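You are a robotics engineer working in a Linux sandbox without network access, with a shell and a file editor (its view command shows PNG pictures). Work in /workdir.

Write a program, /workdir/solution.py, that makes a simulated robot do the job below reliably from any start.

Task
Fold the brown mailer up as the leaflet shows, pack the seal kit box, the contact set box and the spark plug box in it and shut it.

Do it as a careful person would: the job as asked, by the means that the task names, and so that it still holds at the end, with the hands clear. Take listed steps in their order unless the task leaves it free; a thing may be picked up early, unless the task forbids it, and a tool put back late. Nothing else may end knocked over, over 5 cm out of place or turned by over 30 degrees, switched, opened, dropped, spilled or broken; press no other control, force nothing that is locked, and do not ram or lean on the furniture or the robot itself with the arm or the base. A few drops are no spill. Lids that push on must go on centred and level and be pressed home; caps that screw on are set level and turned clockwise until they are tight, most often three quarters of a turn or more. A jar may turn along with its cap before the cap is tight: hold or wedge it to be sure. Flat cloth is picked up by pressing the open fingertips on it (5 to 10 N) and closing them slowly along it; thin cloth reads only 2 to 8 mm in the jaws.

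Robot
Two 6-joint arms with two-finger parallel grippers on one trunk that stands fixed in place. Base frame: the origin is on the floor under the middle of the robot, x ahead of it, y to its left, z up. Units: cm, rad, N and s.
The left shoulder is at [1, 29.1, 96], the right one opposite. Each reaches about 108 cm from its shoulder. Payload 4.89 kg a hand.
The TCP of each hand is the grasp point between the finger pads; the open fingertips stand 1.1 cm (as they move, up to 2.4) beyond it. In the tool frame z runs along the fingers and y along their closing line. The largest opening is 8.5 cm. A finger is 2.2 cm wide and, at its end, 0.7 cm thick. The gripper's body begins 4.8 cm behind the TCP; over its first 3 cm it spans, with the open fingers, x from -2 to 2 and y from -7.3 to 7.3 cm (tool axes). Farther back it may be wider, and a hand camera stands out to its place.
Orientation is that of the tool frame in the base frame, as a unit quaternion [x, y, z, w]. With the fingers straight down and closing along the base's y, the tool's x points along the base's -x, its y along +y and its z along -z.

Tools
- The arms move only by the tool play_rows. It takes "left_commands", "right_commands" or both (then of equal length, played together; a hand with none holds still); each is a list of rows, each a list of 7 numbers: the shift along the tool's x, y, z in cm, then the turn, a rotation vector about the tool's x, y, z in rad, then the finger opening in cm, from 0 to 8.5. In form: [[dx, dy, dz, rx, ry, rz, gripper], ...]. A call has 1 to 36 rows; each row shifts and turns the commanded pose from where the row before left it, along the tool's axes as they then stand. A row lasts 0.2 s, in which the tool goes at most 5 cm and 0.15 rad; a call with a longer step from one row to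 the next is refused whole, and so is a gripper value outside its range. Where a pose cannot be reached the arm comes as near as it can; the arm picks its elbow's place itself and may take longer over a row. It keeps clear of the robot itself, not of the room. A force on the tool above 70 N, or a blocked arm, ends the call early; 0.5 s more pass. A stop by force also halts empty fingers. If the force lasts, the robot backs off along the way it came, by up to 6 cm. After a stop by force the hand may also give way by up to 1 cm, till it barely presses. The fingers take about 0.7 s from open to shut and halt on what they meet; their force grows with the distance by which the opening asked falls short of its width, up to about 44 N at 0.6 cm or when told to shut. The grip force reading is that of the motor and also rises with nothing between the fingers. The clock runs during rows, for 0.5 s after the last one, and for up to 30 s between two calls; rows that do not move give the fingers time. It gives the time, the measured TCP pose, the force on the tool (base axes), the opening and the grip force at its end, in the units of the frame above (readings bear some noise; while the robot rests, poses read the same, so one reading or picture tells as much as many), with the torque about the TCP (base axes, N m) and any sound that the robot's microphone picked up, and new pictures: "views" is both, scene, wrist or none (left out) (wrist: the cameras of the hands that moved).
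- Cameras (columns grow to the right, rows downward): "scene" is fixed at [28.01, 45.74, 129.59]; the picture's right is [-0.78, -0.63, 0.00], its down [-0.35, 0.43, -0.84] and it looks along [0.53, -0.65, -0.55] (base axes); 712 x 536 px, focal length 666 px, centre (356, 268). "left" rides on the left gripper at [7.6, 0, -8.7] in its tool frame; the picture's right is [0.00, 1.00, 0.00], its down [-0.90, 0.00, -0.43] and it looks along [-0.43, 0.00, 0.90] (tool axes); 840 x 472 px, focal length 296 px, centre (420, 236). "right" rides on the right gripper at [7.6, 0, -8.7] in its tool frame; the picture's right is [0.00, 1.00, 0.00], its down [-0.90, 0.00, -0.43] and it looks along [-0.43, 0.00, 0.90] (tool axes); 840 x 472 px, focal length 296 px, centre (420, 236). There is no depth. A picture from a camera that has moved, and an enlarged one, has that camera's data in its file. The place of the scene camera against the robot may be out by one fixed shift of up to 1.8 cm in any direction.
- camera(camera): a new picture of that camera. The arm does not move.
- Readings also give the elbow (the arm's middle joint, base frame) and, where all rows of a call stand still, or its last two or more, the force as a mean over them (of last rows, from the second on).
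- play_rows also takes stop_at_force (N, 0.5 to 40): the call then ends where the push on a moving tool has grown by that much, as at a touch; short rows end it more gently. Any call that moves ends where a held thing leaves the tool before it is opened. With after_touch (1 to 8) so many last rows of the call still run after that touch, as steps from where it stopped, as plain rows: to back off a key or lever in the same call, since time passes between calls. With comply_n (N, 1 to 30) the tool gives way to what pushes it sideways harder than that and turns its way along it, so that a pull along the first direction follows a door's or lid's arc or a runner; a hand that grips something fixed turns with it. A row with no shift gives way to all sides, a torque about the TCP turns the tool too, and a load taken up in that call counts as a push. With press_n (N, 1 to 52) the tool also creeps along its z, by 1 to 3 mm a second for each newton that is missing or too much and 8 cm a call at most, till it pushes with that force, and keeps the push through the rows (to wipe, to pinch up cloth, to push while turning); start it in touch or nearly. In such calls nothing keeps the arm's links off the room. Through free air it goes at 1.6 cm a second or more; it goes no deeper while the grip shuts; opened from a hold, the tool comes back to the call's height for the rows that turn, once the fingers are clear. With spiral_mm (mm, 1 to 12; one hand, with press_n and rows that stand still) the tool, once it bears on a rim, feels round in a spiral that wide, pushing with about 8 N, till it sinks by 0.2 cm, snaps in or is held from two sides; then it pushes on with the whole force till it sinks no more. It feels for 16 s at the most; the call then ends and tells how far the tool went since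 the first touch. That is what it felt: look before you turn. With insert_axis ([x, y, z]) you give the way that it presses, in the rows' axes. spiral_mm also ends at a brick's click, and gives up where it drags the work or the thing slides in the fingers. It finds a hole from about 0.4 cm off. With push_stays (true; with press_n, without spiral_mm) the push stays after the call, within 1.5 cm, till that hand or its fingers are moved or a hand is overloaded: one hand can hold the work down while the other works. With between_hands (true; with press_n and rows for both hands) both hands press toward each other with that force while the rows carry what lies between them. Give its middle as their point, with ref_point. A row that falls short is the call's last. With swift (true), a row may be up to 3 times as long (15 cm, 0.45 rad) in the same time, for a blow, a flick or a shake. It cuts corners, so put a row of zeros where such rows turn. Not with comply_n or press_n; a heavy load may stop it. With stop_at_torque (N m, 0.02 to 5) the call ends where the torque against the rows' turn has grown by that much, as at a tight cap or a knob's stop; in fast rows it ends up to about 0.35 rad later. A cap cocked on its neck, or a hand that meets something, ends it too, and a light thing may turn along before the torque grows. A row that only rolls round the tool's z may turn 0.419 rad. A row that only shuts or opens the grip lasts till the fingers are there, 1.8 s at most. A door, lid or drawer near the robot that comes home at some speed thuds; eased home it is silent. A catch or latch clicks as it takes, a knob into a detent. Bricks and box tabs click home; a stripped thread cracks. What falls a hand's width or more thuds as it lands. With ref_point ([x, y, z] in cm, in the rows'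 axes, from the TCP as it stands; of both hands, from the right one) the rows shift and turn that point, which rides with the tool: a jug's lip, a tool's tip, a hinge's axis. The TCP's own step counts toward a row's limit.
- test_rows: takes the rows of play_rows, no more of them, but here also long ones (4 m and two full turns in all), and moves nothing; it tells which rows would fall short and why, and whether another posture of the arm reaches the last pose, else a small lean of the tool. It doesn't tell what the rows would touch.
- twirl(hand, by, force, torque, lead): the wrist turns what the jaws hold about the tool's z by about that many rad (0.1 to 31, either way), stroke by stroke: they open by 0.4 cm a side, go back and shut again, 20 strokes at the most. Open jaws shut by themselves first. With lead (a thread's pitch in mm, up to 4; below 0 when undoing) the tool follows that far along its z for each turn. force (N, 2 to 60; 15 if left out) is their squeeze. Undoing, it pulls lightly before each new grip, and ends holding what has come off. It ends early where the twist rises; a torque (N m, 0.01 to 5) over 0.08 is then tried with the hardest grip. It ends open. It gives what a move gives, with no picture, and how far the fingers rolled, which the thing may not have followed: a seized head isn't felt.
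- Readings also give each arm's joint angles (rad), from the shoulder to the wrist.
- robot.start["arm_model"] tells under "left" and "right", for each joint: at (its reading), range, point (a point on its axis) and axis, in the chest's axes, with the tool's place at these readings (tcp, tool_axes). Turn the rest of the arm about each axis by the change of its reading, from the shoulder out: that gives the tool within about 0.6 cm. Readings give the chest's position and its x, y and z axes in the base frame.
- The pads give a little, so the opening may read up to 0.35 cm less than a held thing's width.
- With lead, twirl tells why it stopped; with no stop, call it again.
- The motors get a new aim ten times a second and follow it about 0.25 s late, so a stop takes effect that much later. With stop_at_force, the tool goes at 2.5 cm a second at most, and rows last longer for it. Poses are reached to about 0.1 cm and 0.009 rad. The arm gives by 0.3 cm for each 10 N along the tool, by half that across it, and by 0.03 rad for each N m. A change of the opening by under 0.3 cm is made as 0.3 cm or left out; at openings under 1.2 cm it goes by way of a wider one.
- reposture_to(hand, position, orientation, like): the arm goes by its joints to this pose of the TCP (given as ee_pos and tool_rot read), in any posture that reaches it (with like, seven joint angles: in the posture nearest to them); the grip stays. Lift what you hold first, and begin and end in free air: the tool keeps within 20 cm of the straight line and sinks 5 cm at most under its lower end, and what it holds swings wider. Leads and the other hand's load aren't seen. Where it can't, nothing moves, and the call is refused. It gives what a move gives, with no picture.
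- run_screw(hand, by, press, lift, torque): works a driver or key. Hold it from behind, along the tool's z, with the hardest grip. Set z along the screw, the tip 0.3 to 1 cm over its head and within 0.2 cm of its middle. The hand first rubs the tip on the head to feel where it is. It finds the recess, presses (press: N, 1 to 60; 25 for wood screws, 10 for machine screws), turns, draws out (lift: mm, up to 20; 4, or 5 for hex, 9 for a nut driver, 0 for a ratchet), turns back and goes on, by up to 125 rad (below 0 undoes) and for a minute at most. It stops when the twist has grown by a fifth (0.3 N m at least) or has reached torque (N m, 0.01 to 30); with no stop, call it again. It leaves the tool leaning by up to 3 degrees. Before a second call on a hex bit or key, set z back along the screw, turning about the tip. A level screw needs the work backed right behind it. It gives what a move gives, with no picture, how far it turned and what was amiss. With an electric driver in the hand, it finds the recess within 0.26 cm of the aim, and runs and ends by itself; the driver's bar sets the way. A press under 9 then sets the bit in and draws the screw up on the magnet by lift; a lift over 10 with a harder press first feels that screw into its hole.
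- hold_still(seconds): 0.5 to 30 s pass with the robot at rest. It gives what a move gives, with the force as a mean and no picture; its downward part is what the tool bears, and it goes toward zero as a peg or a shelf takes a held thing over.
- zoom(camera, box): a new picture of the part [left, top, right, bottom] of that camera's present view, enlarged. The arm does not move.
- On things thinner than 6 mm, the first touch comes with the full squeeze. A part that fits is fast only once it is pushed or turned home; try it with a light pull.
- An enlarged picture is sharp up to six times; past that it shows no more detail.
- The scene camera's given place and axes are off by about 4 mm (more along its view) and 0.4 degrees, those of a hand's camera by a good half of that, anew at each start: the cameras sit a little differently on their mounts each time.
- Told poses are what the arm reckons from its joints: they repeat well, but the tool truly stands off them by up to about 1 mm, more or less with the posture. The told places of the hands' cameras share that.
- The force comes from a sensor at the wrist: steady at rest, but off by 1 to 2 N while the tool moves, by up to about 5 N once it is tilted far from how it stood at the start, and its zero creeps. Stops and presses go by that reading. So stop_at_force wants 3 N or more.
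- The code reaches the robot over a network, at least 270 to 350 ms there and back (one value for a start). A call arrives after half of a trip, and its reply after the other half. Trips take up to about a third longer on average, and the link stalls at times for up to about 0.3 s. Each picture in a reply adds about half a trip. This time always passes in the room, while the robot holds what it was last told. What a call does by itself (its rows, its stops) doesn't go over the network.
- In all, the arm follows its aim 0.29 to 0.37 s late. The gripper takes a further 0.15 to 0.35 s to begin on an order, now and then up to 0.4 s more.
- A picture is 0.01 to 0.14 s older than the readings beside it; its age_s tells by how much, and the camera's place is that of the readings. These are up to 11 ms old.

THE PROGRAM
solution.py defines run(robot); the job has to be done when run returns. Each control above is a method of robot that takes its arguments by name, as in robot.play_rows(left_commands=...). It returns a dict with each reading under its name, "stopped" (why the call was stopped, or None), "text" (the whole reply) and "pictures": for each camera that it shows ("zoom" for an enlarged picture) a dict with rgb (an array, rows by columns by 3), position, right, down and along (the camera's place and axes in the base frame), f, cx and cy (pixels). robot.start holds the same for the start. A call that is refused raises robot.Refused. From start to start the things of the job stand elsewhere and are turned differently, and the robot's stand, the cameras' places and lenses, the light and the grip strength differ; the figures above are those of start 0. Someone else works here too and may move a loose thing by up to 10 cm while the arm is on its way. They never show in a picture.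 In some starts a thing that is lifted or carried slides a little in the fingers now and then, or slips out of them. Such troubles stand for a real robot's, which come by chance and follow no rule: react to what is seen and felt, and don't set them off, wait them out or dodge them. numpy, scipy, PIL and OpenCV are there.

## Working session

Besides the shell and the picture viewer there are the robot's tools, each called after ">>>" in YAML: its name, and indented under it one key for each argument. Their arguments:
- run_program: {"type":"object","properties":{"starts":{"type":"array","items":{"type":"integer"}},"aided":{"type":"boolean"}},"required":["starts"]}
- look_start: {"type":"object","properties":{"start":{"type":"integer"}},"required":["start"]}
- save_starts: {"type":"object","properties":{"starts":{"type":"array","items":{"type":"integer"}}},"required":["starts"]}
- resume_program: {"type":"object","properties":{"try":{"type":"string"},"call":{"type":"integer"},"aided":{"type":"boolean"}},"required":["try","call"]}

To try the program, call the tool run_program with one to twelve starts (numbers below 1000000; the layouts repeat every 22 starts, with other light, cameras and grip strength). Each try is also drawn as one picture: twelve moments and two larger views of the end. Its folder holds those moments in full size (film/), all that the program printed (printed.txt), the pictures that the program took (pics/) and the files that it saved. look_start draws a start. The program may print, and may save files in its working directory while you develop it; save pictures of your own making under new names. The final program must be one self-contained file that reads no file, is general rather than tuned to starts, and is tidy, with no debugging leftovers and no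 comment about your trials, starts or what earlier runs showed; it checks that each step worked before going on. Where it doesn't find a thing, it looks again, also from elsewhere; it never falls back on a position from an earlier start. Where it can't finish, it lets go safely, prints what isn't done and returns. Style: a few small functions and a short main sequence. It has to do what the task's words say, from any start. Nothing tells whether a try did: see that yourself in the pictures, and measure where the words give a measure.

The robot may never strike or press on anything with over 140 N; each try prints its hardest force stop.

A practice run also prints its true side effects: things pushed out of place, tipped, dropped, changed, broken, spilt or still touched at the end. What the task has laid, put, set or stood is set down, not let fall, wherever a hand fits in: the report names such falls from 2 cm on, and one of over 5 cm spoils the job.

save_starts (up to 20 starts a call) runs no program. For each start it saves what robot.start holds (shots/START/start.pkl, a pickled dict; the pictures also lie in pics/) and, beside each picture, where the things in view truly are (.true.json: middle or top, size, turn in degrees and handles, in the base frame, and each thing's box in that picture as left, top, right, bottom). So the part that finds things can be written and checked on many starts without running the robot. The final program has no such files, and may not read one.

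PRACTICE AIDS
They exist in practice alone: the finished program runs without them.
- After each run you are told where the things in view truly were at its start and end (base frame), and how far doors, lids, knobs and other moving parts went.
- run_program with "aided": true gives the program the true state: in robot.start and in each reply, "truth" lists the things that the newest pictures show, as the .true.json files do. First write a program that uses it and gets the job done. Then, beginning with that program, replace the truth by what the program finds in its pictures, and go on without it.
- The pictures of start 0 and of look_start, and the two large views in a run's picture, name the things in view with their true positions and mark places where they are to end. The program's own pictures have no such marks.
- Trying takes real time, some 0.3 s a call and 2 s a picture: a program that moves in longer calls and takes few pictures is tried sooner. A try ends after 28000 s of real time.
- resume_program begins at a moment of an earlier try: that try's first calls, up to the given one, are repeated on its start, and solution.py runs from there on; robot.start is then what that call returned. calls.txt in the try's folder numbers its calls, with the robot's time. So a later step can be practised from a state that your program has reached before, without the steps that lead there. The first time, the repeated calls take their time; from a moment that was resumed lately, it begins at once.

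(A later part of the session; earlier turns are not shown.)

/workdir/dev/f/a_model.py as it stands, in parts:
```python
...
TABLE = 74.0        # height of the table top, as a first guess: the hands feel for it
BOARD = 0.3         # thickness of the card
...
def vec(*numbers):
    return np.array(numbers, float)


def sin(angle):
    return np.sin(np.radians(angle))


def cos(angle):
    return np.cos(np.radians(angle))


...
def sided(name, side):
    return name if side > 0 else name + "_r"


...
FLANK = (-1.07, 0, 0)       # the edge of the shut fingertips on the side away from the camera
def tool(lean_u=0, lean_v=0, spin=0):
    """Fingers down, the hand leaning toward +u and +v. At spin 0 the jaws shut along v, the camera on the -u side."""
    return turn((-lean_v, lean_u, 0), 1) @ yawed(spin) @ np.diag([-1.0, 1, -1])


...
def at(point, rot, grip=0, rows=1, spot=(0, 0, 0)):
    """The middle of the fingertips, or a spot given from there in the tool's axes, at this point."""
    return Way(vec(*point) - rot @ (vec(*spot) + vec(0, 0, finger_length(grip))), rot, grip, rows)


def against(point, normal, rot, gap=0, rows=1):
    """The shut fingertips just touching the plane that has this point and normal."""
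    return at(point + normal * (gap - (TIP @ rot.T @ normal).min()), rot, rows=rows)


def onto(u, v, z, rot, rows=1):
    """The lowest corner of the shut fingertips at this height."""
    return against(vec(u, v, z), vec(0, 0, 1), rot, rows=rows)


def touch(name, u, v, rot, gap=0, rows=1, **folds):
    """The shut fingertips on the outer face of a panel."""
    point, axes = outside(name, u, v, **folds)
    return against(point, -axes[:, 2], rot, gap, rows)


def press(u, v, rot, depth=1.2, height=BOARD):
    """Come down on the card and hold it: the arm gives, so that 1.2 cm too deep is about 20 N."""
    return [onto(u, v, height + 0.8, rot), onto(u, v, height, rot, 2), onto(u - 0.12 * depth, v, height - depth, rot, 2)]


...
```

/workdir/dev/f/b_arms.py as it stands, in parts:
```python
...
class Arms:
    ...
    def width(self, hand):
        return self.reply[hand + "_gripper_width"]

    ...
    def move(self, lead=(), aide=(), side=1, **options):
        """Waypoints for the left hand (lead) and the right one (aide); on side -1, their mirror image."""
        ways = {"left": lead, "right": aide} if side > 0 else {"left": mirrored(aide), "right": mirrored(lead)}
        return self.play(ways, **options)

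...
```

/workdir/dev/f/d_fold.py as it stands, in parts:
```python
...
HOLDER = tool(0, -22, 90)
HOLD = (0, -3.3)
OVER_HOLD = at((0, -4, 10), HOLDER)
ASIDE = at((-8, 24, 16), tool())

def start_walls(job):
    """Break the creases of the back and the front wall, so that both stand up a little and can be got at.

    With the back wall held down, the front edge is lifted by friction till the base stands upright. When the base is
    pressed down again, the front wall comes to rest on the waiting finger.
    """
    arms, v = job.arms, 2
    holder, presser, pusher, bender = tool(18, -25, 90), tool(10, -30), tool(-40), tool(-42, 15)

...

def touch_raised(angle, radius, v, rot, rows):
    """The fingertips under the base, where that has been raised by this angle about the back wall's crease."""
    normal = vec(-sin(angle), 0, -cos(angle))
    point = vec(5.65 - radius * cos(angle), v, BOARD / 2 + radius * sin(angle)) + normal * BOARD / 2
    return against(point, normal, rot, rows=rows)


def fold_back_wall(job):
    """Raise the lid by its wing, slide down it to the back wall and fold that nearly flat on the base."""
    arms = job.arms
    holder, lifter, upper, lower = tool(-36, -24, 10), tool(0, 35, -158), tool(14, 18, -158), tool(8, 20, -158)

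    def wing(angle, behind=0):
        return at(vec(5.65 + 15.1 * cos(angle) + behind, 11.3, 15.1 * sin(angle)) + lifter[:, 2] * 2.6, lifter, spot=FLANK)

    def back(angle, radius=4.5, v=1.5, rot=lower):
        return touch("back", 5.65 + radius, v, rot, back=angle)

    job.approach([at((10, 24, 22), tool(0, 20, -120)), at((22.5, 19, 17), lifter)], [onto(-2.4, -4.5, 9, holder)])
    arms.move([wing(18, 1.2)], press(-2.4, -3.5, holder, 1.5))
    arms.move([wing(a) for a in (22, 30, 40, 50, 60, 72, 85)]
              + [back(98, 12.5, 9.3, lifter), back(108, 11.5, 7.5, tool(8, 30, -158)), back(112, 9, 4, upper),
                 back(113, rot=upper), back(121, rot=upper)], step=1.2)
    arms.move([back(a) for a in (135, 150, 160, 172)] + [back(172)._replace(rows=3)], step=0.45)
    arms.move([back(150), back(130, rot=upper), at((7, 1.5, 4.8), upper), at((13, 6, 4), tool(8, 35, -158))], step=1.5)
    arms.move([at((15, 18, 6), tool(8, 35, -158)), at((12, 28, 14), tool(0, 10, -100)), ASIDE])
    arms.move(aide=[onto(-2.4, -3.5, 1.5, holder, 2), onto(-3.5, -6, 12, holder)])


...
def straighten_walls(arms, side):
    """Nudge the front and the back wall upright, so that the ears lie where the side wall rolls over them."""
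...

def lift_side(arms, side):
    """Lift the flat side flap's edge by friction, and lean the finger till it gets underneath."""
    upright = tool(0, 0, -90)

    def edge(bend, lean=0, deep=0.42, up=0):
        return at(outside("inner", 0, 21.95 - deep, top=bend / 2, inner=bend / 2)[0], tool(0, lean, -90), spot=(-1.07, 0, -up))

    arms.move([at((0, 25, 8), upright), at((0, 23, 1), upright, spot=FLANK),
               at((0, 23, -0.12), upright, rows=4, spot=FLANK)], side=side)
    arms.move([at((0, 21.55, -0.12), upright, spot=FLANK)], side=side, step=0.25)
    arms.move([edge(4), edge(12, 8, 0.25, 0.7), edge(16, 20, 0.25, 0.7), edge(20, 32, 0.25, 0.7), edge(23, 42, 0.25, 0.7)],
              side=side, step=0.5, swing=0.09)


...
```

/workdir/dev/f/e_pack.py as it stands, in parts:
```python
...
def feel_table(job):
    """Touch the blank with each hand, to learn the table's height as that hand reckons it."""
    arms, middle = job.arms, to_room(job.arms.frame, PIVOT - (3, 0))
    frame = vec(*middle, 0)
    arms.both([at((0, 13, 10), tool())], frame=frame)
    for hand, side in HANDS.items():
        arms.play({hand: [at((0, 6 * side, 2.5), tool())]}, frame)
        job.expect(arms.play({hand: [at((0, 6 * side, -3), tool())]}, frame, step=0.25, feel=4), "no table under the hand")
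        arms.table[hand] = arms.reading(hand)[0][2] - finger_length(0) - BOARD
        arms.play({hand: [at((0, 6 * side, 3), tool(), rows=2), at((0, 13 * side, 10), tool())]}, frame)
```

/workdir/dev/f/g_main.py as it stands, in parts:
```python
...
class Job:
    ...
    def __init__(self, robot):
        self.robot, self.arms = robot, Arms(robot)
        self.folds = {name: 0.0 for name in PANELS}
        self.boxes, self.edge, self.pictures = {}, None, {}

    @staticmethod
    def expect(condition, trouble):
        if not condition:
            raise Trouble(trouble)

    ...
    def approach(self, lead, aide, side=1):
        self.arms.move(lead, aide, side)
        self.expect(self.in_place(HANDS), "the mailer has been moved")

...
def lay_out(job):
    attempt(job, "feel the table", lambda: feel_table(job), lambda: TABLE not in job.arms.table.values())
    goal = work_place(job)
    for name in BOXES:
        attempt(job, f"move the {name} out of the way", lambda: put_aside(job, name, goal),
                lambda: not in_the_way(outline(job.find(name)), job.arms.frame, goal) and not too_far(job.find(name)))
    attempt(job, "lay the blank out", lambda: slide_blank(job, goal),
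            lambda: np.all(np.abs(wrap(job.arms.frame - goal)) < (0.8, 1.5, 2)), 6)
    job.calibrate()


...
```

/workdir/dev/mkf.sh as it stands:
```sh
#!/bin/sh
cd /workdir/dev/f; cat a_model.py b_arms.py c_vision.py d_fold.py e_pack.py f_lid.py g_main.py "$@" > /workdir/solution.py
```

```bash
cd /workdir/dev/f; python - <<'E'
import re
s=open('d_fold.py').read()
a=s.index('def start_walls'); b=s.index('def touch_raised')
s=s[:a]+'''def lift_edge(arms, flank, hinge, length, angle, side=1):
    """Get a fingertip under a flap that lies flat; flank(out, z, lean) is the fingertips' edge, out from the middle.

    The flap is first prised up by friction on its edge and let go, which leaves it bent off the table. Then the
    finger comes in lower than the edge and leans back, so that the edge slides up on it.
    """
    edge, radius = hinge + length, length - 0.38
    arc = [flank(hinge + radius * cos(a), radius * sin(a)) for a in np.linspace(0, angle, 7)[1:]]
    arms.move([flank(edge + 1, 8), flank(edge + 1, 1), flank(edge + 1, -0.12)._replace(rows=4)], side=side)
    arms.move([flank(hinge + radius, -0.12)], side=side, step=0.25)
    arms.move(arc, side=side, step=0.45)
    arms.move([flank(edge + 1.5, radius * sin(angle)), flank(edge + 1.5, 1), flank(edge + 1, 0.1)], side=side, step=1.5)
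    arms.move([flank(edge - 0.3, 0.1), flank(edge - 0.65, 0.5, 12), flank(edge - 1.1, 1.1, 28), flank(edge - 1.75, 1.7, 41)],
              side=side, step=0.5, swing=0.08)


def start_walls(job):
    """Break the creases of the back and the front wall, so that both stand up a little and can be got at.

    With the back wall held down, the front edge is lifted till the base stands upright. When the base is pressed down
    again, the front wall comes to rest on the waiting finger.
    """
    arms, v = job.arms, 2
    holder, presser, pusher, bender = tool(18, -25, 90), tool(10, -30), tool(-40), tool(-42, 15)

    def flank(out, z, lean=0):
        return at((-out, v, z), tool(-lean), spot=FLANK)

    def under(angle, rows=1):
        normal = vec(-sin(angle), 0, -cos(angle))
        return against(vec(5.65 - 15.8 * cos(angle), v, BOARD / 2 + 15.8 * sin(angle)), normal, pusher, BOARD / 2, rows)

    def base(angle):
        return onto(5.65 - 4.15 * cos(angle), 1, 4.15 * sin(angle) + BOARD, presser)

    def front(angle, radius=4.8):
        return touch("front", -5.65 - radius, 3, bender, front=angle)

    job.approach([flank(12.4, 8)], [at((8, -12, 16), tool(9, -15, 45)), onto(10.1, v, 5, holder)])
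    arms.move(aide=press(10.1, v, holder, 1.5))
    lift_edge(arms, flank, -5.65, 17.05, 26)
    arms.move([under(a) for a in (14, 26, 38, 50, 62, 74, 84, 90)] + [under(90, 2)], step=2)
    arms.move([under(70), under(50), under(30), onto(-10, 3, 0.4, tool(-42, 12))], step=3)
    arms.move(aide=[onto(10.1, v, 2, holder), onto(8, 1, 7, tool(18, -28, 45)), onto(4.5, 1, 6, presser), base(55)], step=2)
    arms.move(aide=[base(40), base(25), base(10), onto(1.35, 1, -1.2, presser, 4)], step=0.6)
    arms.move([front(30, 5.3), front(45, 5.1), front(60, 4.9), front(75), front(85)], step=0.7)
    arms.move([front(65), front(38, 5.3), at((-14, 8, 8), bender), ASIDE], step=3)
    arms.move(aide=[onto(1.5, 1, 1.5, presser, 2), onto(0.5, -3, 12, presser)])


'''+s[s.index('def fold_back_wall'):]
a=s.index('def lift_side')
s=s[:a]+'''def raise_side(arms, side):
    """Push a flat side flap up against the ears and bend its inner wall over them."""
    def flank(out, z, lean=0):
        return at((0, out, z), tool(0, lean, -90), spot=FLANK)

    def under(angle, radius, lean=42):
        return flank(9.82 + radius * cos(angle), radius * sin(angle), lean)

    def inner(outer, bend, rot, radius):
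        return touch("inner", 0, 16.3 + radius, rot, outer=outer, top=max(bend - 14, bend / 2), inner=min(14, bend / 2))

    lift_edge(arms, flank, 16, 5.95, 45, side)
    arms.move([under(13, 9.8), under(22, 8.5), under(36, 8.3), under(50, 8.3, 38)], side=side, step=1)
    arms.move([inner(65, 15, tool(0, 30, -80), 2.2), inner(88, 15, tool(0, 25, -55), 2),
               inner(90, 40, tool(0, 15, -25), 1.8), inner(90, 65, tool(0, 5), 1.8), inner(90, 85, tool(), 2)],
              side=side, step=1.2)
    arms.move([at((0, 8, 9), tool()), at((0, 9, 14), tool())], side=side, step=2)


def roll_side(job, side):
    """Roll a side wall's inner wall down over the ears, pinch the two together and press the tabs into their slots."""
    arms, hand, seater = job.arms, "left" if side > 0 else "right", tool(1, -25, 22)

    def jaws(v, z, grip, lean_u=0, lean_v=0, rows=2):
        """The tip of the outer finger at v and z."""
        return at((lean_u / 50, v, z), tool(lean_u, lean_v), grip, rows, (0, grip / 2, 0))

    job.approach([at((-8, 20, 14), tool())], [OVER_HOLD], side)
    arms.move(aide=press(*HOLD, HOLDER), side=side)
    if job.folds[sided("outer", side)] < 20:
        if job.folds[sided("outer", -side)] < 45:
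            straighten_walls(arms, side)
        raise_side(arms, side)
    arms.move([jaws(22, 14, 4.1, 0, 25), jaws(22, 4.3, 4.1, 0, 40)], side=side)
    arms.move([jaws(10.2, 4.3, 4.1, 0, 40), jaws(10.3, 4.2, 4.1, 0, 20), jaws(10.4, 3.8, 4.1)], side=side, step=1, swing=0.08)
    arms.move([jaws(10.4, 3.1, 3.6), jaws(11.3, 3.1, 3.6, rows=3), jaws(11.3, 3.3, 3.6, -38)], side=side)
    arms.move([jaws(10.85, 3.3, 2.7, -38), jaws(10.4, 3.3, 1.8, -38)], side=side)
    height, clicks = 3.3, arms.clicks
    arms.move([jaws(9.5, height, 0, -38)], side=side)
    if arms.width(hand) > 1.2:      # the tabs have caught on the floor
        height += 0.7
        arms.move([jaws(9.5, height, 0, -38, rows=4)], side=side)
    job.expect(0.7 < arms.width(hand) < 1.2, "the side wall is not between the jaws")
    arms.move(aide=[onto(*HOLD, 1.5, HOLDER, 2), at((1, -2, 9), tool(0, -25, 45)), onto(3, 6, 8.5, seater)]
              + press(3.1, 9.4, seater, 1.1, 6.1), side=side)
    arms.move([jaws(10.8, height, 2.6, -38, rows=3)], side=side)
    arms.move(aide=[onto(3, 9.4, 7.5, seater, 2), onto(2, 0, 11, seater)], side=side)
    arms.move([jaws(10.8, 10, 2.6, -38), ASIDE], side=side)
    job.latched[side] = job.latched[side] or arms.clicks > clicks


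'''
open('d_fold.py','w').write(s)
s=open('g_main.py').read()
s=s.replace("self.boxes, self.edge, self.pictures = {}, None, {}","self.boxes, self.edge, self.pictures = {}, None, {}\n        self.felt, self.latched = False, {1: False, -1: False}")
s=s.replace("lambda: TABLE not in job.arms.table.values())","lambda: job.felt)")
open('g_main.py','w').write(s)
s=open('e_pack.py').read()
s=s.replace("""at((0, 13 * side, 10), tool())]}, frame)
""","""at((0, 13 * side, 10), tool())]}, frame)
    job.felt = True
""")
open('e_pack.py','w').write(s)
E
tail -5 e_pack.py; cd ..; sed -i 's/r\[h+._gripper_width.\]=max(s.g\[h\],.3) if .crease. in s.tag else/r[h+"_gripper_width"]=max(s.g[h],.3) if "crease" in s.tag else max(s.g[h],.9) if "roll" in s.tag else/' fk2.py; ./mkf.sh z_log.py z_truth.py; python fk2.py 45,5,16 2>&1 | tail -60
```

```text
        arms.table[hand] = arms.reading(hand)[0][2] - finger_length(0) - BOARD
        arms.play({hand: [at((0, 6 * side, 3), tool(), rows=2), at((0, 13 * side, 10), tool())]}, frame)
    job.felt = True


== start 45
  - move the contact set box out of the way
64 fold_back_wall:11 (22) LIM left j6 0.15
67 fold_back_wall:12 (6) LIM left j6 0.18
71 fold_back_wall:18 (25) LIM left j6 0.11
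120 roll_side:24 (16) hands:-0.0@15
121 roll_side:26 (3) hands:-0.1@0
136 roll_side:24 (16) hands:-0.0@15
137 roll_side:26 (3) hands:-0.1@0
The mailer is folded, packed and shut.
t 434 calls 234 far 96 [65.4  4.   0. ] 
== start 5
  - move the contact set box out of the way
64 fold_back_wall:11 (22) LIM left j6 0.16
67 fold_back_wall:12 (6) LIM left j6 0.19
71 fold_back_wall:18 (25) LIM left j6 0.12
120 roll_side:24 (16) hands:-0.0@15
121 roll_side:26 (3) hands:-0.1@0
136 roll_side:24 (16) hands:-0.0@15
137 roll_side:26 (3) hands:-0.1@0
The mailer is folded, packed and shut.
t 432 calls 234 far 101 [70.4  4.   0. ] 
== start 16
  - move the seal kit box out of the way
  - move the spark plug box out of the way
78 fold_back_wall:11 (22) LIM left j6 0.18
85 fold_back_wall:18 (25) LIM left j6 0.14
134 roll_side:24 (16) hands:-0.0@15
135 roll_side:26 (3) hands:-0.1@0
150 roll_side:24 (16) hands:-0.0@15
151 roll_side:26 (3) hands:-0.1@0
The mailer is folded, packed and shut.
t 451 calls 248 far 92 [62.  2.  0.] 
```

```bash
cd /workdir/dev; sed -i 's|at((lean_u / 50, v, z), tool(lean_u, lean_v)|at((-0.9, v, z), tool(lean_u, lean_v)|' f/d_fold.py; ./mkf.sh z_log.py z_truth.py; python fk2.py 45 2>&1 | tail -6
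```

```text
120 roll_side:24 (16) hands:-0.0@15
121 roll_side:26 (3) hands:-0.1@0
136 roll_side:24 (16) hands:-0.0@15
137 roll_side:26 (3) hands:-0.1@0
The mailer is folded, packed and shut.
t 434 calls 234 far 96 [65.4  4.   0. ] 
```

>>> run_program:
  starts: [20,13,5,16]
  aided: true

```text
start 20: the program ran to its end; ended at 624 s after 297 calls; force stops 0; side effects: none; picture: runs/032_start20/film.png
truly, at the start (base frame, cm): brown mailer middle [76.6, 0.0, 74.1], turned 31.0 degrees; seal kit box middle [68.6, -25.4, 74.9], turned -113.0 degrees; brown mailer inside top [76.4, 0.4, 74.3], turned 31.0 degrees; contact set box middle [80.6, -21.9, 74.9], turned -91.0 degrees; spark plug box middle [76.5, 40.3, 75.1], turned 89.0 degrees; brown mailer tuck flap middle [63.7, 21.4, 74.1], turned to -0.0 degrees (shut 90.0, open 0.0); brown mailer left front ear middle [70.8, -13.4, 74.1], turned to -0.0 degrees (shut 90.0, open 0.0); brown mailer right lid wing middle [77.0, 20.2, 74.1], turned to 0.0 degrees (shut 90.0, open 0.0); brown mailer lid middle [67.8, 14.5, 74.1], turned to -0.0 degrees (shut 90.0, open 0.0); brown mailer left inner wall middle [60.3, -9.9, 74.1], turned to 0.0 degrees (shut 90.0, open 0.0); brown mailer left wall top middle [63.0, -8.3, 74.1], turned to 0.0 degrees (shut 90.0, open 0.0); brown mailer left outer wall middle [65.7, -6.6, 74.1], turned to -0.0 degrees (shut 90.0, open 0.0); brown mailer left lid wing middle [58.5, 9.0, 74.1], turned to 0.0 degrees (shut 90.0, open 0.0); brown mailer back wall middle [72.2, 7.4, 74.1], turned to -0.0 degrees (shut 90.0, open 0.0); brown mailer right back ear middle [82.5, 13.5, 74.1], turned to 0.0 degrees (shut 90.0, open 0.0); brown mailer front wall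 middle [81.1, -7.2, 74.1], turned to 0.0 degrees (shut 90.0, open 0.0)
truly, at the end (base frame, cm): brown mailer middle [62.8, 4.2, 74.1], turned -91.0 degrees; brown mailer lid middle [63.0, 4.2, 81.4], turned to 73.7 degrees (shut 90.0, open 0.0); brown mailer tuck flap middle [57.6, 4.3, 80.2], turned to 101.5 degrees (shut 90.0, open 0.0); brown mailer right wall top middle [62.6, -5.3, 79.9], turned to 92.1 degrees (shut 90.0, open 0.0); brown mailer left wall top middle [63.0, 13.7, 80.0], turned to 79.9 degrees (shut 90.0, open 0.0); brown mailer front wall middle [57.1, 4.3, 77.0], turned to 89.4 degrees (shut 90.0, open 0.0); brown mailer left lid wing middle [62.6, 13.0, 79.3], turned to 88.5 degrees (shut 90.0, open 0.0); brown mailer right lid wing middle [62.2, -4.5, 79.3], turned to 88.5 degrees (shut 90.0, open 0.0); brown mailer back wall middle [68.4, 4.1, 77.1], turned to 91.3 degrees (shut 90.0, open 0.0); brown mailer right inner wall middle [62.6, -4.9, 77.1], turned to 87.2 degrees (shut 90.0, open 0.0); brown mailer right outer wall middle [62.6, -5.7, 77.1], turned to 89.5 degrees (shut 90.0, open 0.0); brown mailer left outer wall middle [63.0, 14.0, 77.1], turned to 89.6 degrees (shut 90.0, open 0.0); leaflet middle [107.3, -6.1, 87.3], turned -109.0 degrees
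truly, parts that move: brown mailer tuck flap turns from 90 (shut) to 0 (open) degrees: -0 at the start, -0 to 109.2 on the way, 101.5 at the end; brown mailer left front ear turns from 90 (shut) to 0 (open) degrees: -0 at the start, -72.9 to 172 on the way, 89.5 at the end; brown mailer right lid wing turns from 90 (shut) to 0 (open) degrees: 0 at the start, -1.4 to 97.6 on the way, 88.5 at the end; brown mailer lid turns from 90 (shut) to 0 (open) degrees: -0 at the start, -43.2 to 73.7 on the way, 73.7 at the end; brown mailer left inner wall turns from 90 (shut) to 0 (open) degrees: 0 at the start, 0 to 110.7 on the way, 99.3 at the end; brown mailer left wall top turns from 90 (shut) to 0 (open) degrees: 0 at the start, 0 to 79.9 on the way, 79.9 at the end; brown mailer left outer wall turns from 90 (shut) to 0 (open) degrees: -0 at the start, -0 to 90.6 on the way, 89.6 at the end; brown mailer left lid wing turns from 90 (shut) to 0 (open) degrees: 0 at the start, -4.3 to 95.5 on the way, 88.5 at the end
Not done, from this step on: stopped in row 4 (left hand): the held thing left the tool; the commanded pose is now the measured one

start 13: the program ran to its end; ended at 308 s after 137 calls; force stops 0; side effects: none; picture: runs/032_start13/film.png
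truly, at the start (base frame, cm): brown mailer middle [64.5, 8.5, 74.1], turned -64.0 degrees; seal kit box middle [88.2, -22.9, 74.9], turned 41.0 degrees; brown mailer inside top [64.9, 8.7, 74.3], turned -64.0 degrees; contact set box middle [99.7, -4.9, 74.9], turned 113.0 degrees; spark plug box middle [87.2, 40.7, 75.1], turned 62.0 degrees; brown mailer left inner wall middle [56.1, 25.7, 74.1], turned to 0.0 degrees (shut 90.0, open 0.0); brown mailer left wall top middle [57.5, 22.9, 74.1], turned to 0.0 degrees (shut 90.0, open 0.0); brown mailer left outer wall middle [58.9, 20.0, 74.1], turned to -0.0 degrees (shut 90.0, open 0.0); brown mailer left back ear middle [66.8, 23.0, 74.1], turned to 0.0 degrees (shut 90.0, open 0.0); brown mailer right front ear middle [62.2, -5.9, 74.1], turned to -0.0 degrees (shut 90.0, open 0.0); brown mailer left front ear middle [51.7, 15.6, 74.1], turned to -0.0 degrees (shut 90.0, open 0.0); brown mailer left lid wing middle [75.1, 25.7, 74.1], turned to 0.0 degrees (shut 90.0, open 0.0); brown mailer right inner wall middle [72.9, -8.7, 74.1], turned to 0.0 degrees (shut 90.0, open 0.0); brown mailer right wall top middle [71.5, -5.9, 74.1], turned to 0.0 degrees (shut 90.0, open 0.0); brown mailer right outer wall middle [70.1, -2.9, 74.1], turned to -0.0 degrees (shut 90.0, open 0.0); brown mailer back wall middle [72.2, 12.3, 74.1], turned to -0.0 degrees (shut 90.0, open 0.0)
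truly, at the end (base frame, cm): brown mailer middle [62.4, 4.1, 74.1], turned -89.0 degrees; seal kit box middle [88.2, -22.9, 74.9], turned 41.0 degrees; brown mailer inside top [62.8, 4.1, 74.3], turned -89.0 degrees; spark plug box middle [87.2, 40.7, 75.1], turned 62.0 degrees; brown mailer tuck flap middle [74.5, 4.3, 92.2], turned to 0.0 degrees (shut 90.0, open 0.0); brown mailer right lid wing middle [71.4, -6.6, 84.9], turned to -1.3 degrees (shut 90.0, open 0.0); brown mailer left lid wing middle [71.0, 15.1, 85.0], turned to 1.1 degrees (shut 90.0, open 0.0); brown mailer left inner wall middle [62.2, 15.6, 81.2], turned to 46.0 degrees (shut 90.0, open 0.0); brown mailer lid middle [71.2, 4.2, 84.9], turned to -14.6 degrees (shut 90.0, open 0.0); brown mailer left wall top middle [62.2, 17.7, 79.0], turned to 40.8 degrees (shut 90.0, open 0.0); brown mailer left front ear middle [58.8, 13.6, 77.1], turned to 89.4 degrees (shut 90.0, open 0.0); brown mailer right back ear middle [66.1, -5.4, 77.3], turned to 88.1 degrees (shut 90.0, open 0.0); brown mailer right front ear middle [59.1, -5.5, 77.1], turned to 88.0 degrees (shut 90.0, open 0.0); brown mailer left back ear middle [65.9, 13.8, 77.3], turned to 86.9 degrees (shut 90.0, open 0.0); brown mailer left outer wall middle [62.2, 15.8, 76.4], turned to 50.2 degrees (shut 90.0, open 0.0); brown mailer front wall middle [56.5, 4.0, 77.0], turned to 85.4 degrees (shut 90.0, open 0.0)
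truly, parts that move: brown mailer left inner wall turns from 90 (shut) to 0 (open) degrees: 0 at the start, 0 to 87.9 on the way, 46 at the end; brown mailer left wall top turns from 90 (shut) to 0 (open) degrees: 0 at the start, 0 to 75.6 on the way, 40.8 at the end; brown mailer left outer wall turns from 90 (shut) to 0 (open) degrees: -0 at the start, -0 to 90.6 on the way, 50.2 at the end; brown mailer left back ear turns from 90 (shut) to 0 (open) degrees: 0 at the start, -69.5 to 172 on the way, 86.9 at the end; brown mailer right front ear turns from 90 (shut) to 0 (open) degrees: -0 at the start, -74.2 to 170.2 on the way, 88 at the end; brown mailer left front ear turns from 90 (shut) to 0 (open) degrees: -0 at the start, -73.2 to 172 on the way, 89.4 at the end; brown mailer left lid wing turns from 90 (shut) to 0 (open) degrees: 0 at the start, -1.4 to 1.4 on the way, 1.1 at the end; brown mailer right inner wall turns from 90 (shut) to 0 (open) degrees: 0 at the start, 0 to 0 on the way, 0 at the end
Not done, from this step on: stopped in row 6 (left hand): the held thing left the tool; the commanded pose is now the measured one

start 5: the program ran to its end; ended at 646 s after 296 calls; force stops 0; side effects: none; picture: runs/032_start5/film.png
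truly, at the start (base frame, cm): brown mailer middle [73.5, 4.7, 74.1], turned -77.0 degrees; seal kit box middle [88.6, -19.9, 74.9], turned -99.0 degrees; brown mailer inside top [73.8, 4.8, 74.3], turned -77.0 degrees; contact set box middle [77.0, -23.2, 74.9], turned -74.0 degrees; spark plug box middle [85.1, 37.1, 75.1], turned -81.0 degrees; brown mailer right front ear middle [67.9, -8.8, 74.1], turned to -0.0 degrees (shut 90.0, open 0.0); brown mailer right inner wall middle [77.7, -14.0, 74.1], turned to 0.0 degrees (shut 90.0, open 0.0); brown mailer right wall top middle [77.0, -10.9, 74.1], turned to 0.0 degrees (shut 90.0, open 0.0); brown mailer right outer wall middle [76.3, -7.7, 74.1], turned to -0.0 degrees (shut 90.0, open 0.0); brown mailer left front ear middle [62.6, 14.6, 74.1], turned to -0.0 degrees (shut 90.0, open 0.0); brown mailer left inner wall middle [69.3, 23.4, 74.1], turned to 0.0 degrees (shut 90.0, open 0.0); brown mailer left wall top middle [70.0, 20.3, 74.1], turned to 0.0 degrees (shut 90.0, open 0.0); brown mailer front wall middle [65.1, 2.9, 74.1], turned to 0.0 degrees (shut 90.0, open 0.0); brown mailer left outer wall middle [70.7, 17.2, 74.1], turned to -0.0 degrees (shut 90.0, open 0.0); brown mailer right back ear middle [84.3, -5.1, 74.1], turned to 0.0 degrees (shut 90.0, open 0.0); brown mailer left back ear middle [79.0, 18.3, 74.1], turned to 0.0 degrees (shut 90.0, open 0.0)
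truly, at the end (base frame, cm): brown mailer middle [71.7, 3.4, 74.1], turned -94.0 degrees; brown mailer lid middle [71.8, 3.4, 80.9], turned to 78.7 degrees (shut 90.0, open 0.0); brown mailer tuck flap middle [66.3, 3.8, 79.3], turned to 99.0 degrees (shut 90.0, open 0.0); brown mailer right wall top middle [70.9, -6.1, 80.0], turned to 87.4 degrees (shut 90.0, open 0.0); brown mailer right lid wing middle [70.6, -5.3, 78.8], turned to 88.6 degrees (shut 90.0, open 0.0); brown mailer left wall top middle [72.4, 12.9, 80.0], turned to 79.9 degrees (shut 90.0, open 0.0); brown mailer front wall middle [66.0, 3.9, 77.0], turned to 89.6 degrees (shut 90.0, open 0.0); brown mailer left lid wing middle [72.0, 12.2, 78.8], turned to 88.6 degrees (shut 90.0, open 0.0); brown mailer back wall middle [77.2, 3.0, 77.1], turned to 91.3 degrees (shut 90.0, open 0.0); brown mailer right inner wall middle [70.9, -5.7, 77.1], turned to 91.9 degrees (shut 90.0, open 0.0); brown mailer right outer wall middle [70.9, -6.4, 77.1], turned to 89.5 degrees (shut 90.0, open 0.0); brown mailer left outer wall middle [72.4, 13.3, 77.1], turned to 89.6 degrees (shut 90.0, open 0.0)
truly, parts that move: brown mailer right front ear turns from 90 (shut) to 0 (open) degrees: -0 at the start, -73.1 to 169.5 on the way, 89.5 at the end; brown mailer right inner wall turns from 90 (shut) to 0 (open) degrees: 0 at the start, 0 to 106.6 on the way, 91.9 at the end; brown mailer right wall top turns from 90 (shut) to 0 (open) degrees: 0 at the start, -0.7 to 98.6 on the way, 87.4 at the end; brown mailer right outer wall turns from 90 (shut) to 0 (open) degrees: -0 at the start, -0 to 90.5 on the way, 89.5 at the end; brown mailer left front ear turns from 90 (shut) to 0 (open) degrees: -0 at the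 start, -72.5 to 172 on the way, 89.5 at the end; brown mailer left inner wall turns from 90 (shut) to 0 (open) degrees: 0 at the start, 0 to 110.8 on the way, 99.3 at the end; brown mailer left wall top turns from 90 (shut) to 0 (open) degrees: 0 at the start, 0 to 80 on the way, 79.9 at the end; brown mailer front wall turns from 90 (shut) to 0 (open) degrees: 0 at the start, -0.3 to 159.6 on the way, 89.6 at the end
pack the seal kit box: stopped in row 11 (right hand): the held thing left the tool; the commanded pose is now the measured one
pack the spark plug box: stopped in row 1 (left hand): the held thing left the tool; the commanded pose is now the measured one
Not done, from this step on: stopped in row 6 (left hand): the held thing left the tool; the commanded pose is now the measured one

start 16: the program crashed; ended at 472 s after 224 calls; force stops 0; side effects: none; picture: runs/032_start16/film.png
truly, at the start (base frame, cm): brown mailer middle [55.6, 2.8, 74.1], turned -87.0 degrees; seal kit box middle [83.4, -14.2, 74.9], turned -84.0 degrees; brown mailer inside top [56.0, 2.8, 74.3], turned -87.0 degrees; contact set box middle [72.5, -30.7, 74.9], turned 163.0 degrees; spark plug box middle [76.1, 22.4, 75.1], turned -86.0 degrees; brown mailer right inner wall middle [56.6, -16.3, 74.1], turned to 0.0 degrees (shut 90.0, open 0.0); brown mailer left outer wall middle [55.0, 15.5, 74.1], turned to -0.0 degrees (shut 90.0, open 0.0); brown mailer left wall top middle [54.8, 18.8, 74.1], turned to 0.0 degrees (shut 90.0, open 0.0); brown mailer left inner wall middle [54.6, 22.0, 74.1], turned to 0.0 degrees (shut 90.0, open 0.0); brown mailer right wall top middle [56.5, -13.2, 74.1], turned to 0.0 degrees (shut 90.0, open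 0.0); brown mailer left front ear middle [46.6, 14.3, 74.1], turned to -0.0 degrees (shut 90.0, open 0.0); brown mailer left back ear middle [63.4, 15.2, 74.1], turned to 0.0 degrees (shut 90.0, open 0.0); brown mailer right outer wall middle [56.3, -9.9, 74.1], turned to -0.0 degrees (shut 90.0, open 0.0); brown mailer right back ear middle [64.7, -8.7, 74.1], turned to 0.0 degrees (shut 90.0, open 0.0); brown mailer right front ear middle [47.9, -9.6, 74.1], turned to -0.0 degrees (shut 90.0, open 0.0); brown mailer front wall middle [47.1, 2.4, 74.1], turned to 0.0 degrees (shut 90.0, open 0.0)
truly, at the end (base frame, cm): brown mailer middle [55.2, 16.0, 74.1], turned -103.0 degrees; seal kit box middle [55.2, 13.4, 75.2], turned 167.0 degrees; brown mailer inside top [55.6, 15.9, 74.3], turned -103.0 degrees; contact set box middle [72.5, -30.7, 74.9], turned 163.0 degrees; spark plug box middle [80.1, 30.5, 75.1], turned 0.0 degrees; brown mailer back wall middle [60.6, 14.7, 77.1], turned to 91.0 degrees (shut 90.0, open 0.0); brown mailer front wall middle [49.6, 17.2, 77.0], turned to 89.5 degrees (shut 90.0, open 0.0); brown mailer right wall top middle [53.0, 6.7, 80.0], turned to 90.0 degrees (shut 90.0, open 0.0); brown mailer right inner wall middle [53.1, 7.1, 77.1], turned to 89.3 degrees (shut 90.0, open 0.0); brown mailer lid middle [62.0, 14.4, 85.2], turned to -16.7 degrees (shut 90.0, open 0.0); brown mailer right outer wall middle [53.0, 6.4, 77.1], turned to 89.5 degrees (shut 90.0, open 0.0); brown mailer right front ear middle [49.9, 7.4, 76.9], turned to 89.5 degrees (shut 90.0, open 0.0); brown mailer left wall top middle [57.3, 25.2, 80.0], turned to 79.5 degrees (shut 90.0, open 0.0); brown mailer left inner wall middle [57.2, 24.9, 77.2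], turned to 99.6 degrees (shut 90.0, open 0.0); brown mailer left outer wall middle [57.4, 25.6, 77.1], turned to 89.6 degrees (shut 90.0, open 0.0); brown mailer right lid wing middle [59.7, 3.8, 85.3], turned to -0.5 degrees (shut 90.0, open 0.0)
truly, parts that move: brown mailer right inner wall turns from 90 (shut) to 0 (open) degrees: 0 at the start, 0 to 107.6 on the way, 89.3 at the end; brown mailer left outer wall turns from 90 (shut) to 0 (open) degrees: -0 at the start, -0 to 90.6 on the way, 89.6 at the end; brown mailer left wall top turns from 90 (shut) to 0 (open) degrees: 0 at the start, -0.4 to 79.9 on the way, 79.5 at the end; brown mailer left inner wall turns from 90 (shut) to 0 (open) degrees: 0 at the start, 0 to 110.9 on the way, 99.6 at the end; brown mailer right wall top turns from 90 (shut) to 0 (open) degrees: 0 at the start, 0 to 98.4 on the way, 90 at the end; brown mailer left front ear turns from 90 (shut) to 0 (open) degrees: -0 at the start, -72.8 to 172 on the way, 89.5 at the end; brown mailer left back ear turns from 90 (shut) to 0 (open) degrees: 0 at the start, -70.9 to 172 on the way, 89.5 at the end; brown mailer right outer wall turns from 90 (shut) to 0 (open) degrees: -0 at the start, -0 to 90.5 on the way, 89.5 at the end
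move the spark plug box out of the way: stopped in row 2 (left hand): the held thing left the tool; the commanded pose is now the measured one
pack the seal kit box: the right hand fell short of its aim
Not done, from this step on: the right hand fell short of its aim
Traceback (most recent call last):
  File "solution.py", line 810, in attempt
    action()
    ~~~~~~^^
  File "solution.py", line 852, in <lambda>
    attempt(job, f"pack the {name}", lambda: pack(job, name), lambda: packed(job, name), 5)
                                             ~~~~^^^^^^^^^^^
  File "solution.py", line 595, in pack
    arms.play({hand: [at((0, put / 2, 10), tool(), arms.grip[hand]), at((-1, 0, 15), tool(), 6)]})
    ~~~~~~~~~^^^^^^^^^^^^^^^^^^^^^^^^^^^^^^^^^^^^^^^^^^^^^^^^^^^^^^^^^^^^^^^^^^^^^^^^^^^^^^^^^^^^^
  File "solution.py", line 221, in play
    raise Trouble(f"the {hand} hand fell short of its aim")
<run_path>.Trouble: the right hand fell short of its aim

During handling of the above exception, another exception occurred:

Traceback (most recent call last):
  File "solution.py", line 863, in run
    fill_and_shut(job)
    ~~~~~~~~~~~~~^^^^^
  File "solution.py", line 852, in fill_and_shut
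    attempt(job, f"pack the {name}", lambda: pack(job, name), lambda: packed(job, name), 5)
    ~~~~~~~^^^^^^^^^^^^^^^^^^^^^^^^^^^^^^^^^^^^^^^^^^^^^^^^^^^^^^^^^^^^^^^^^^^^^^^^^^^^^^^^
  File "solution.py", line 813, in attempt
    job.arms.let_go()
    ~~~~~~~~~~~~~~~^^
  File "solution.py", line 243, in let_go
    self.play(ways, ROOM)
    ~~~~~~~~~^^^^^^^^^^^^
  File "solution.py", line 221, in play
    raise Trouble(f"the {hand} hand fell short of its aim")
<run_path>.Trouble: the right hand fell short of its aim

During handling of the above exception, another exception occurred:

Traceback (most recent call last):
  File "solution.py", line 928, in run
    try: _run(Spy(robot))
         ~~~~^^^^^^^^^^^^
  File "solution.py", line 867, in run
    job.arms.let_go()
    ~~~~~~~~~~~~~~~^^
  File "solution.py", line 243, in let_go
    self.play(ways, ROOM)
    ~~~~~~~~~^^^^^^^^^^^^
  File "solution.py", line 221, in play
    raise Trouble(f"the {hand} hand fell short of its aim")
<run_path>.Trouble: the right hand fell short of its aim
```

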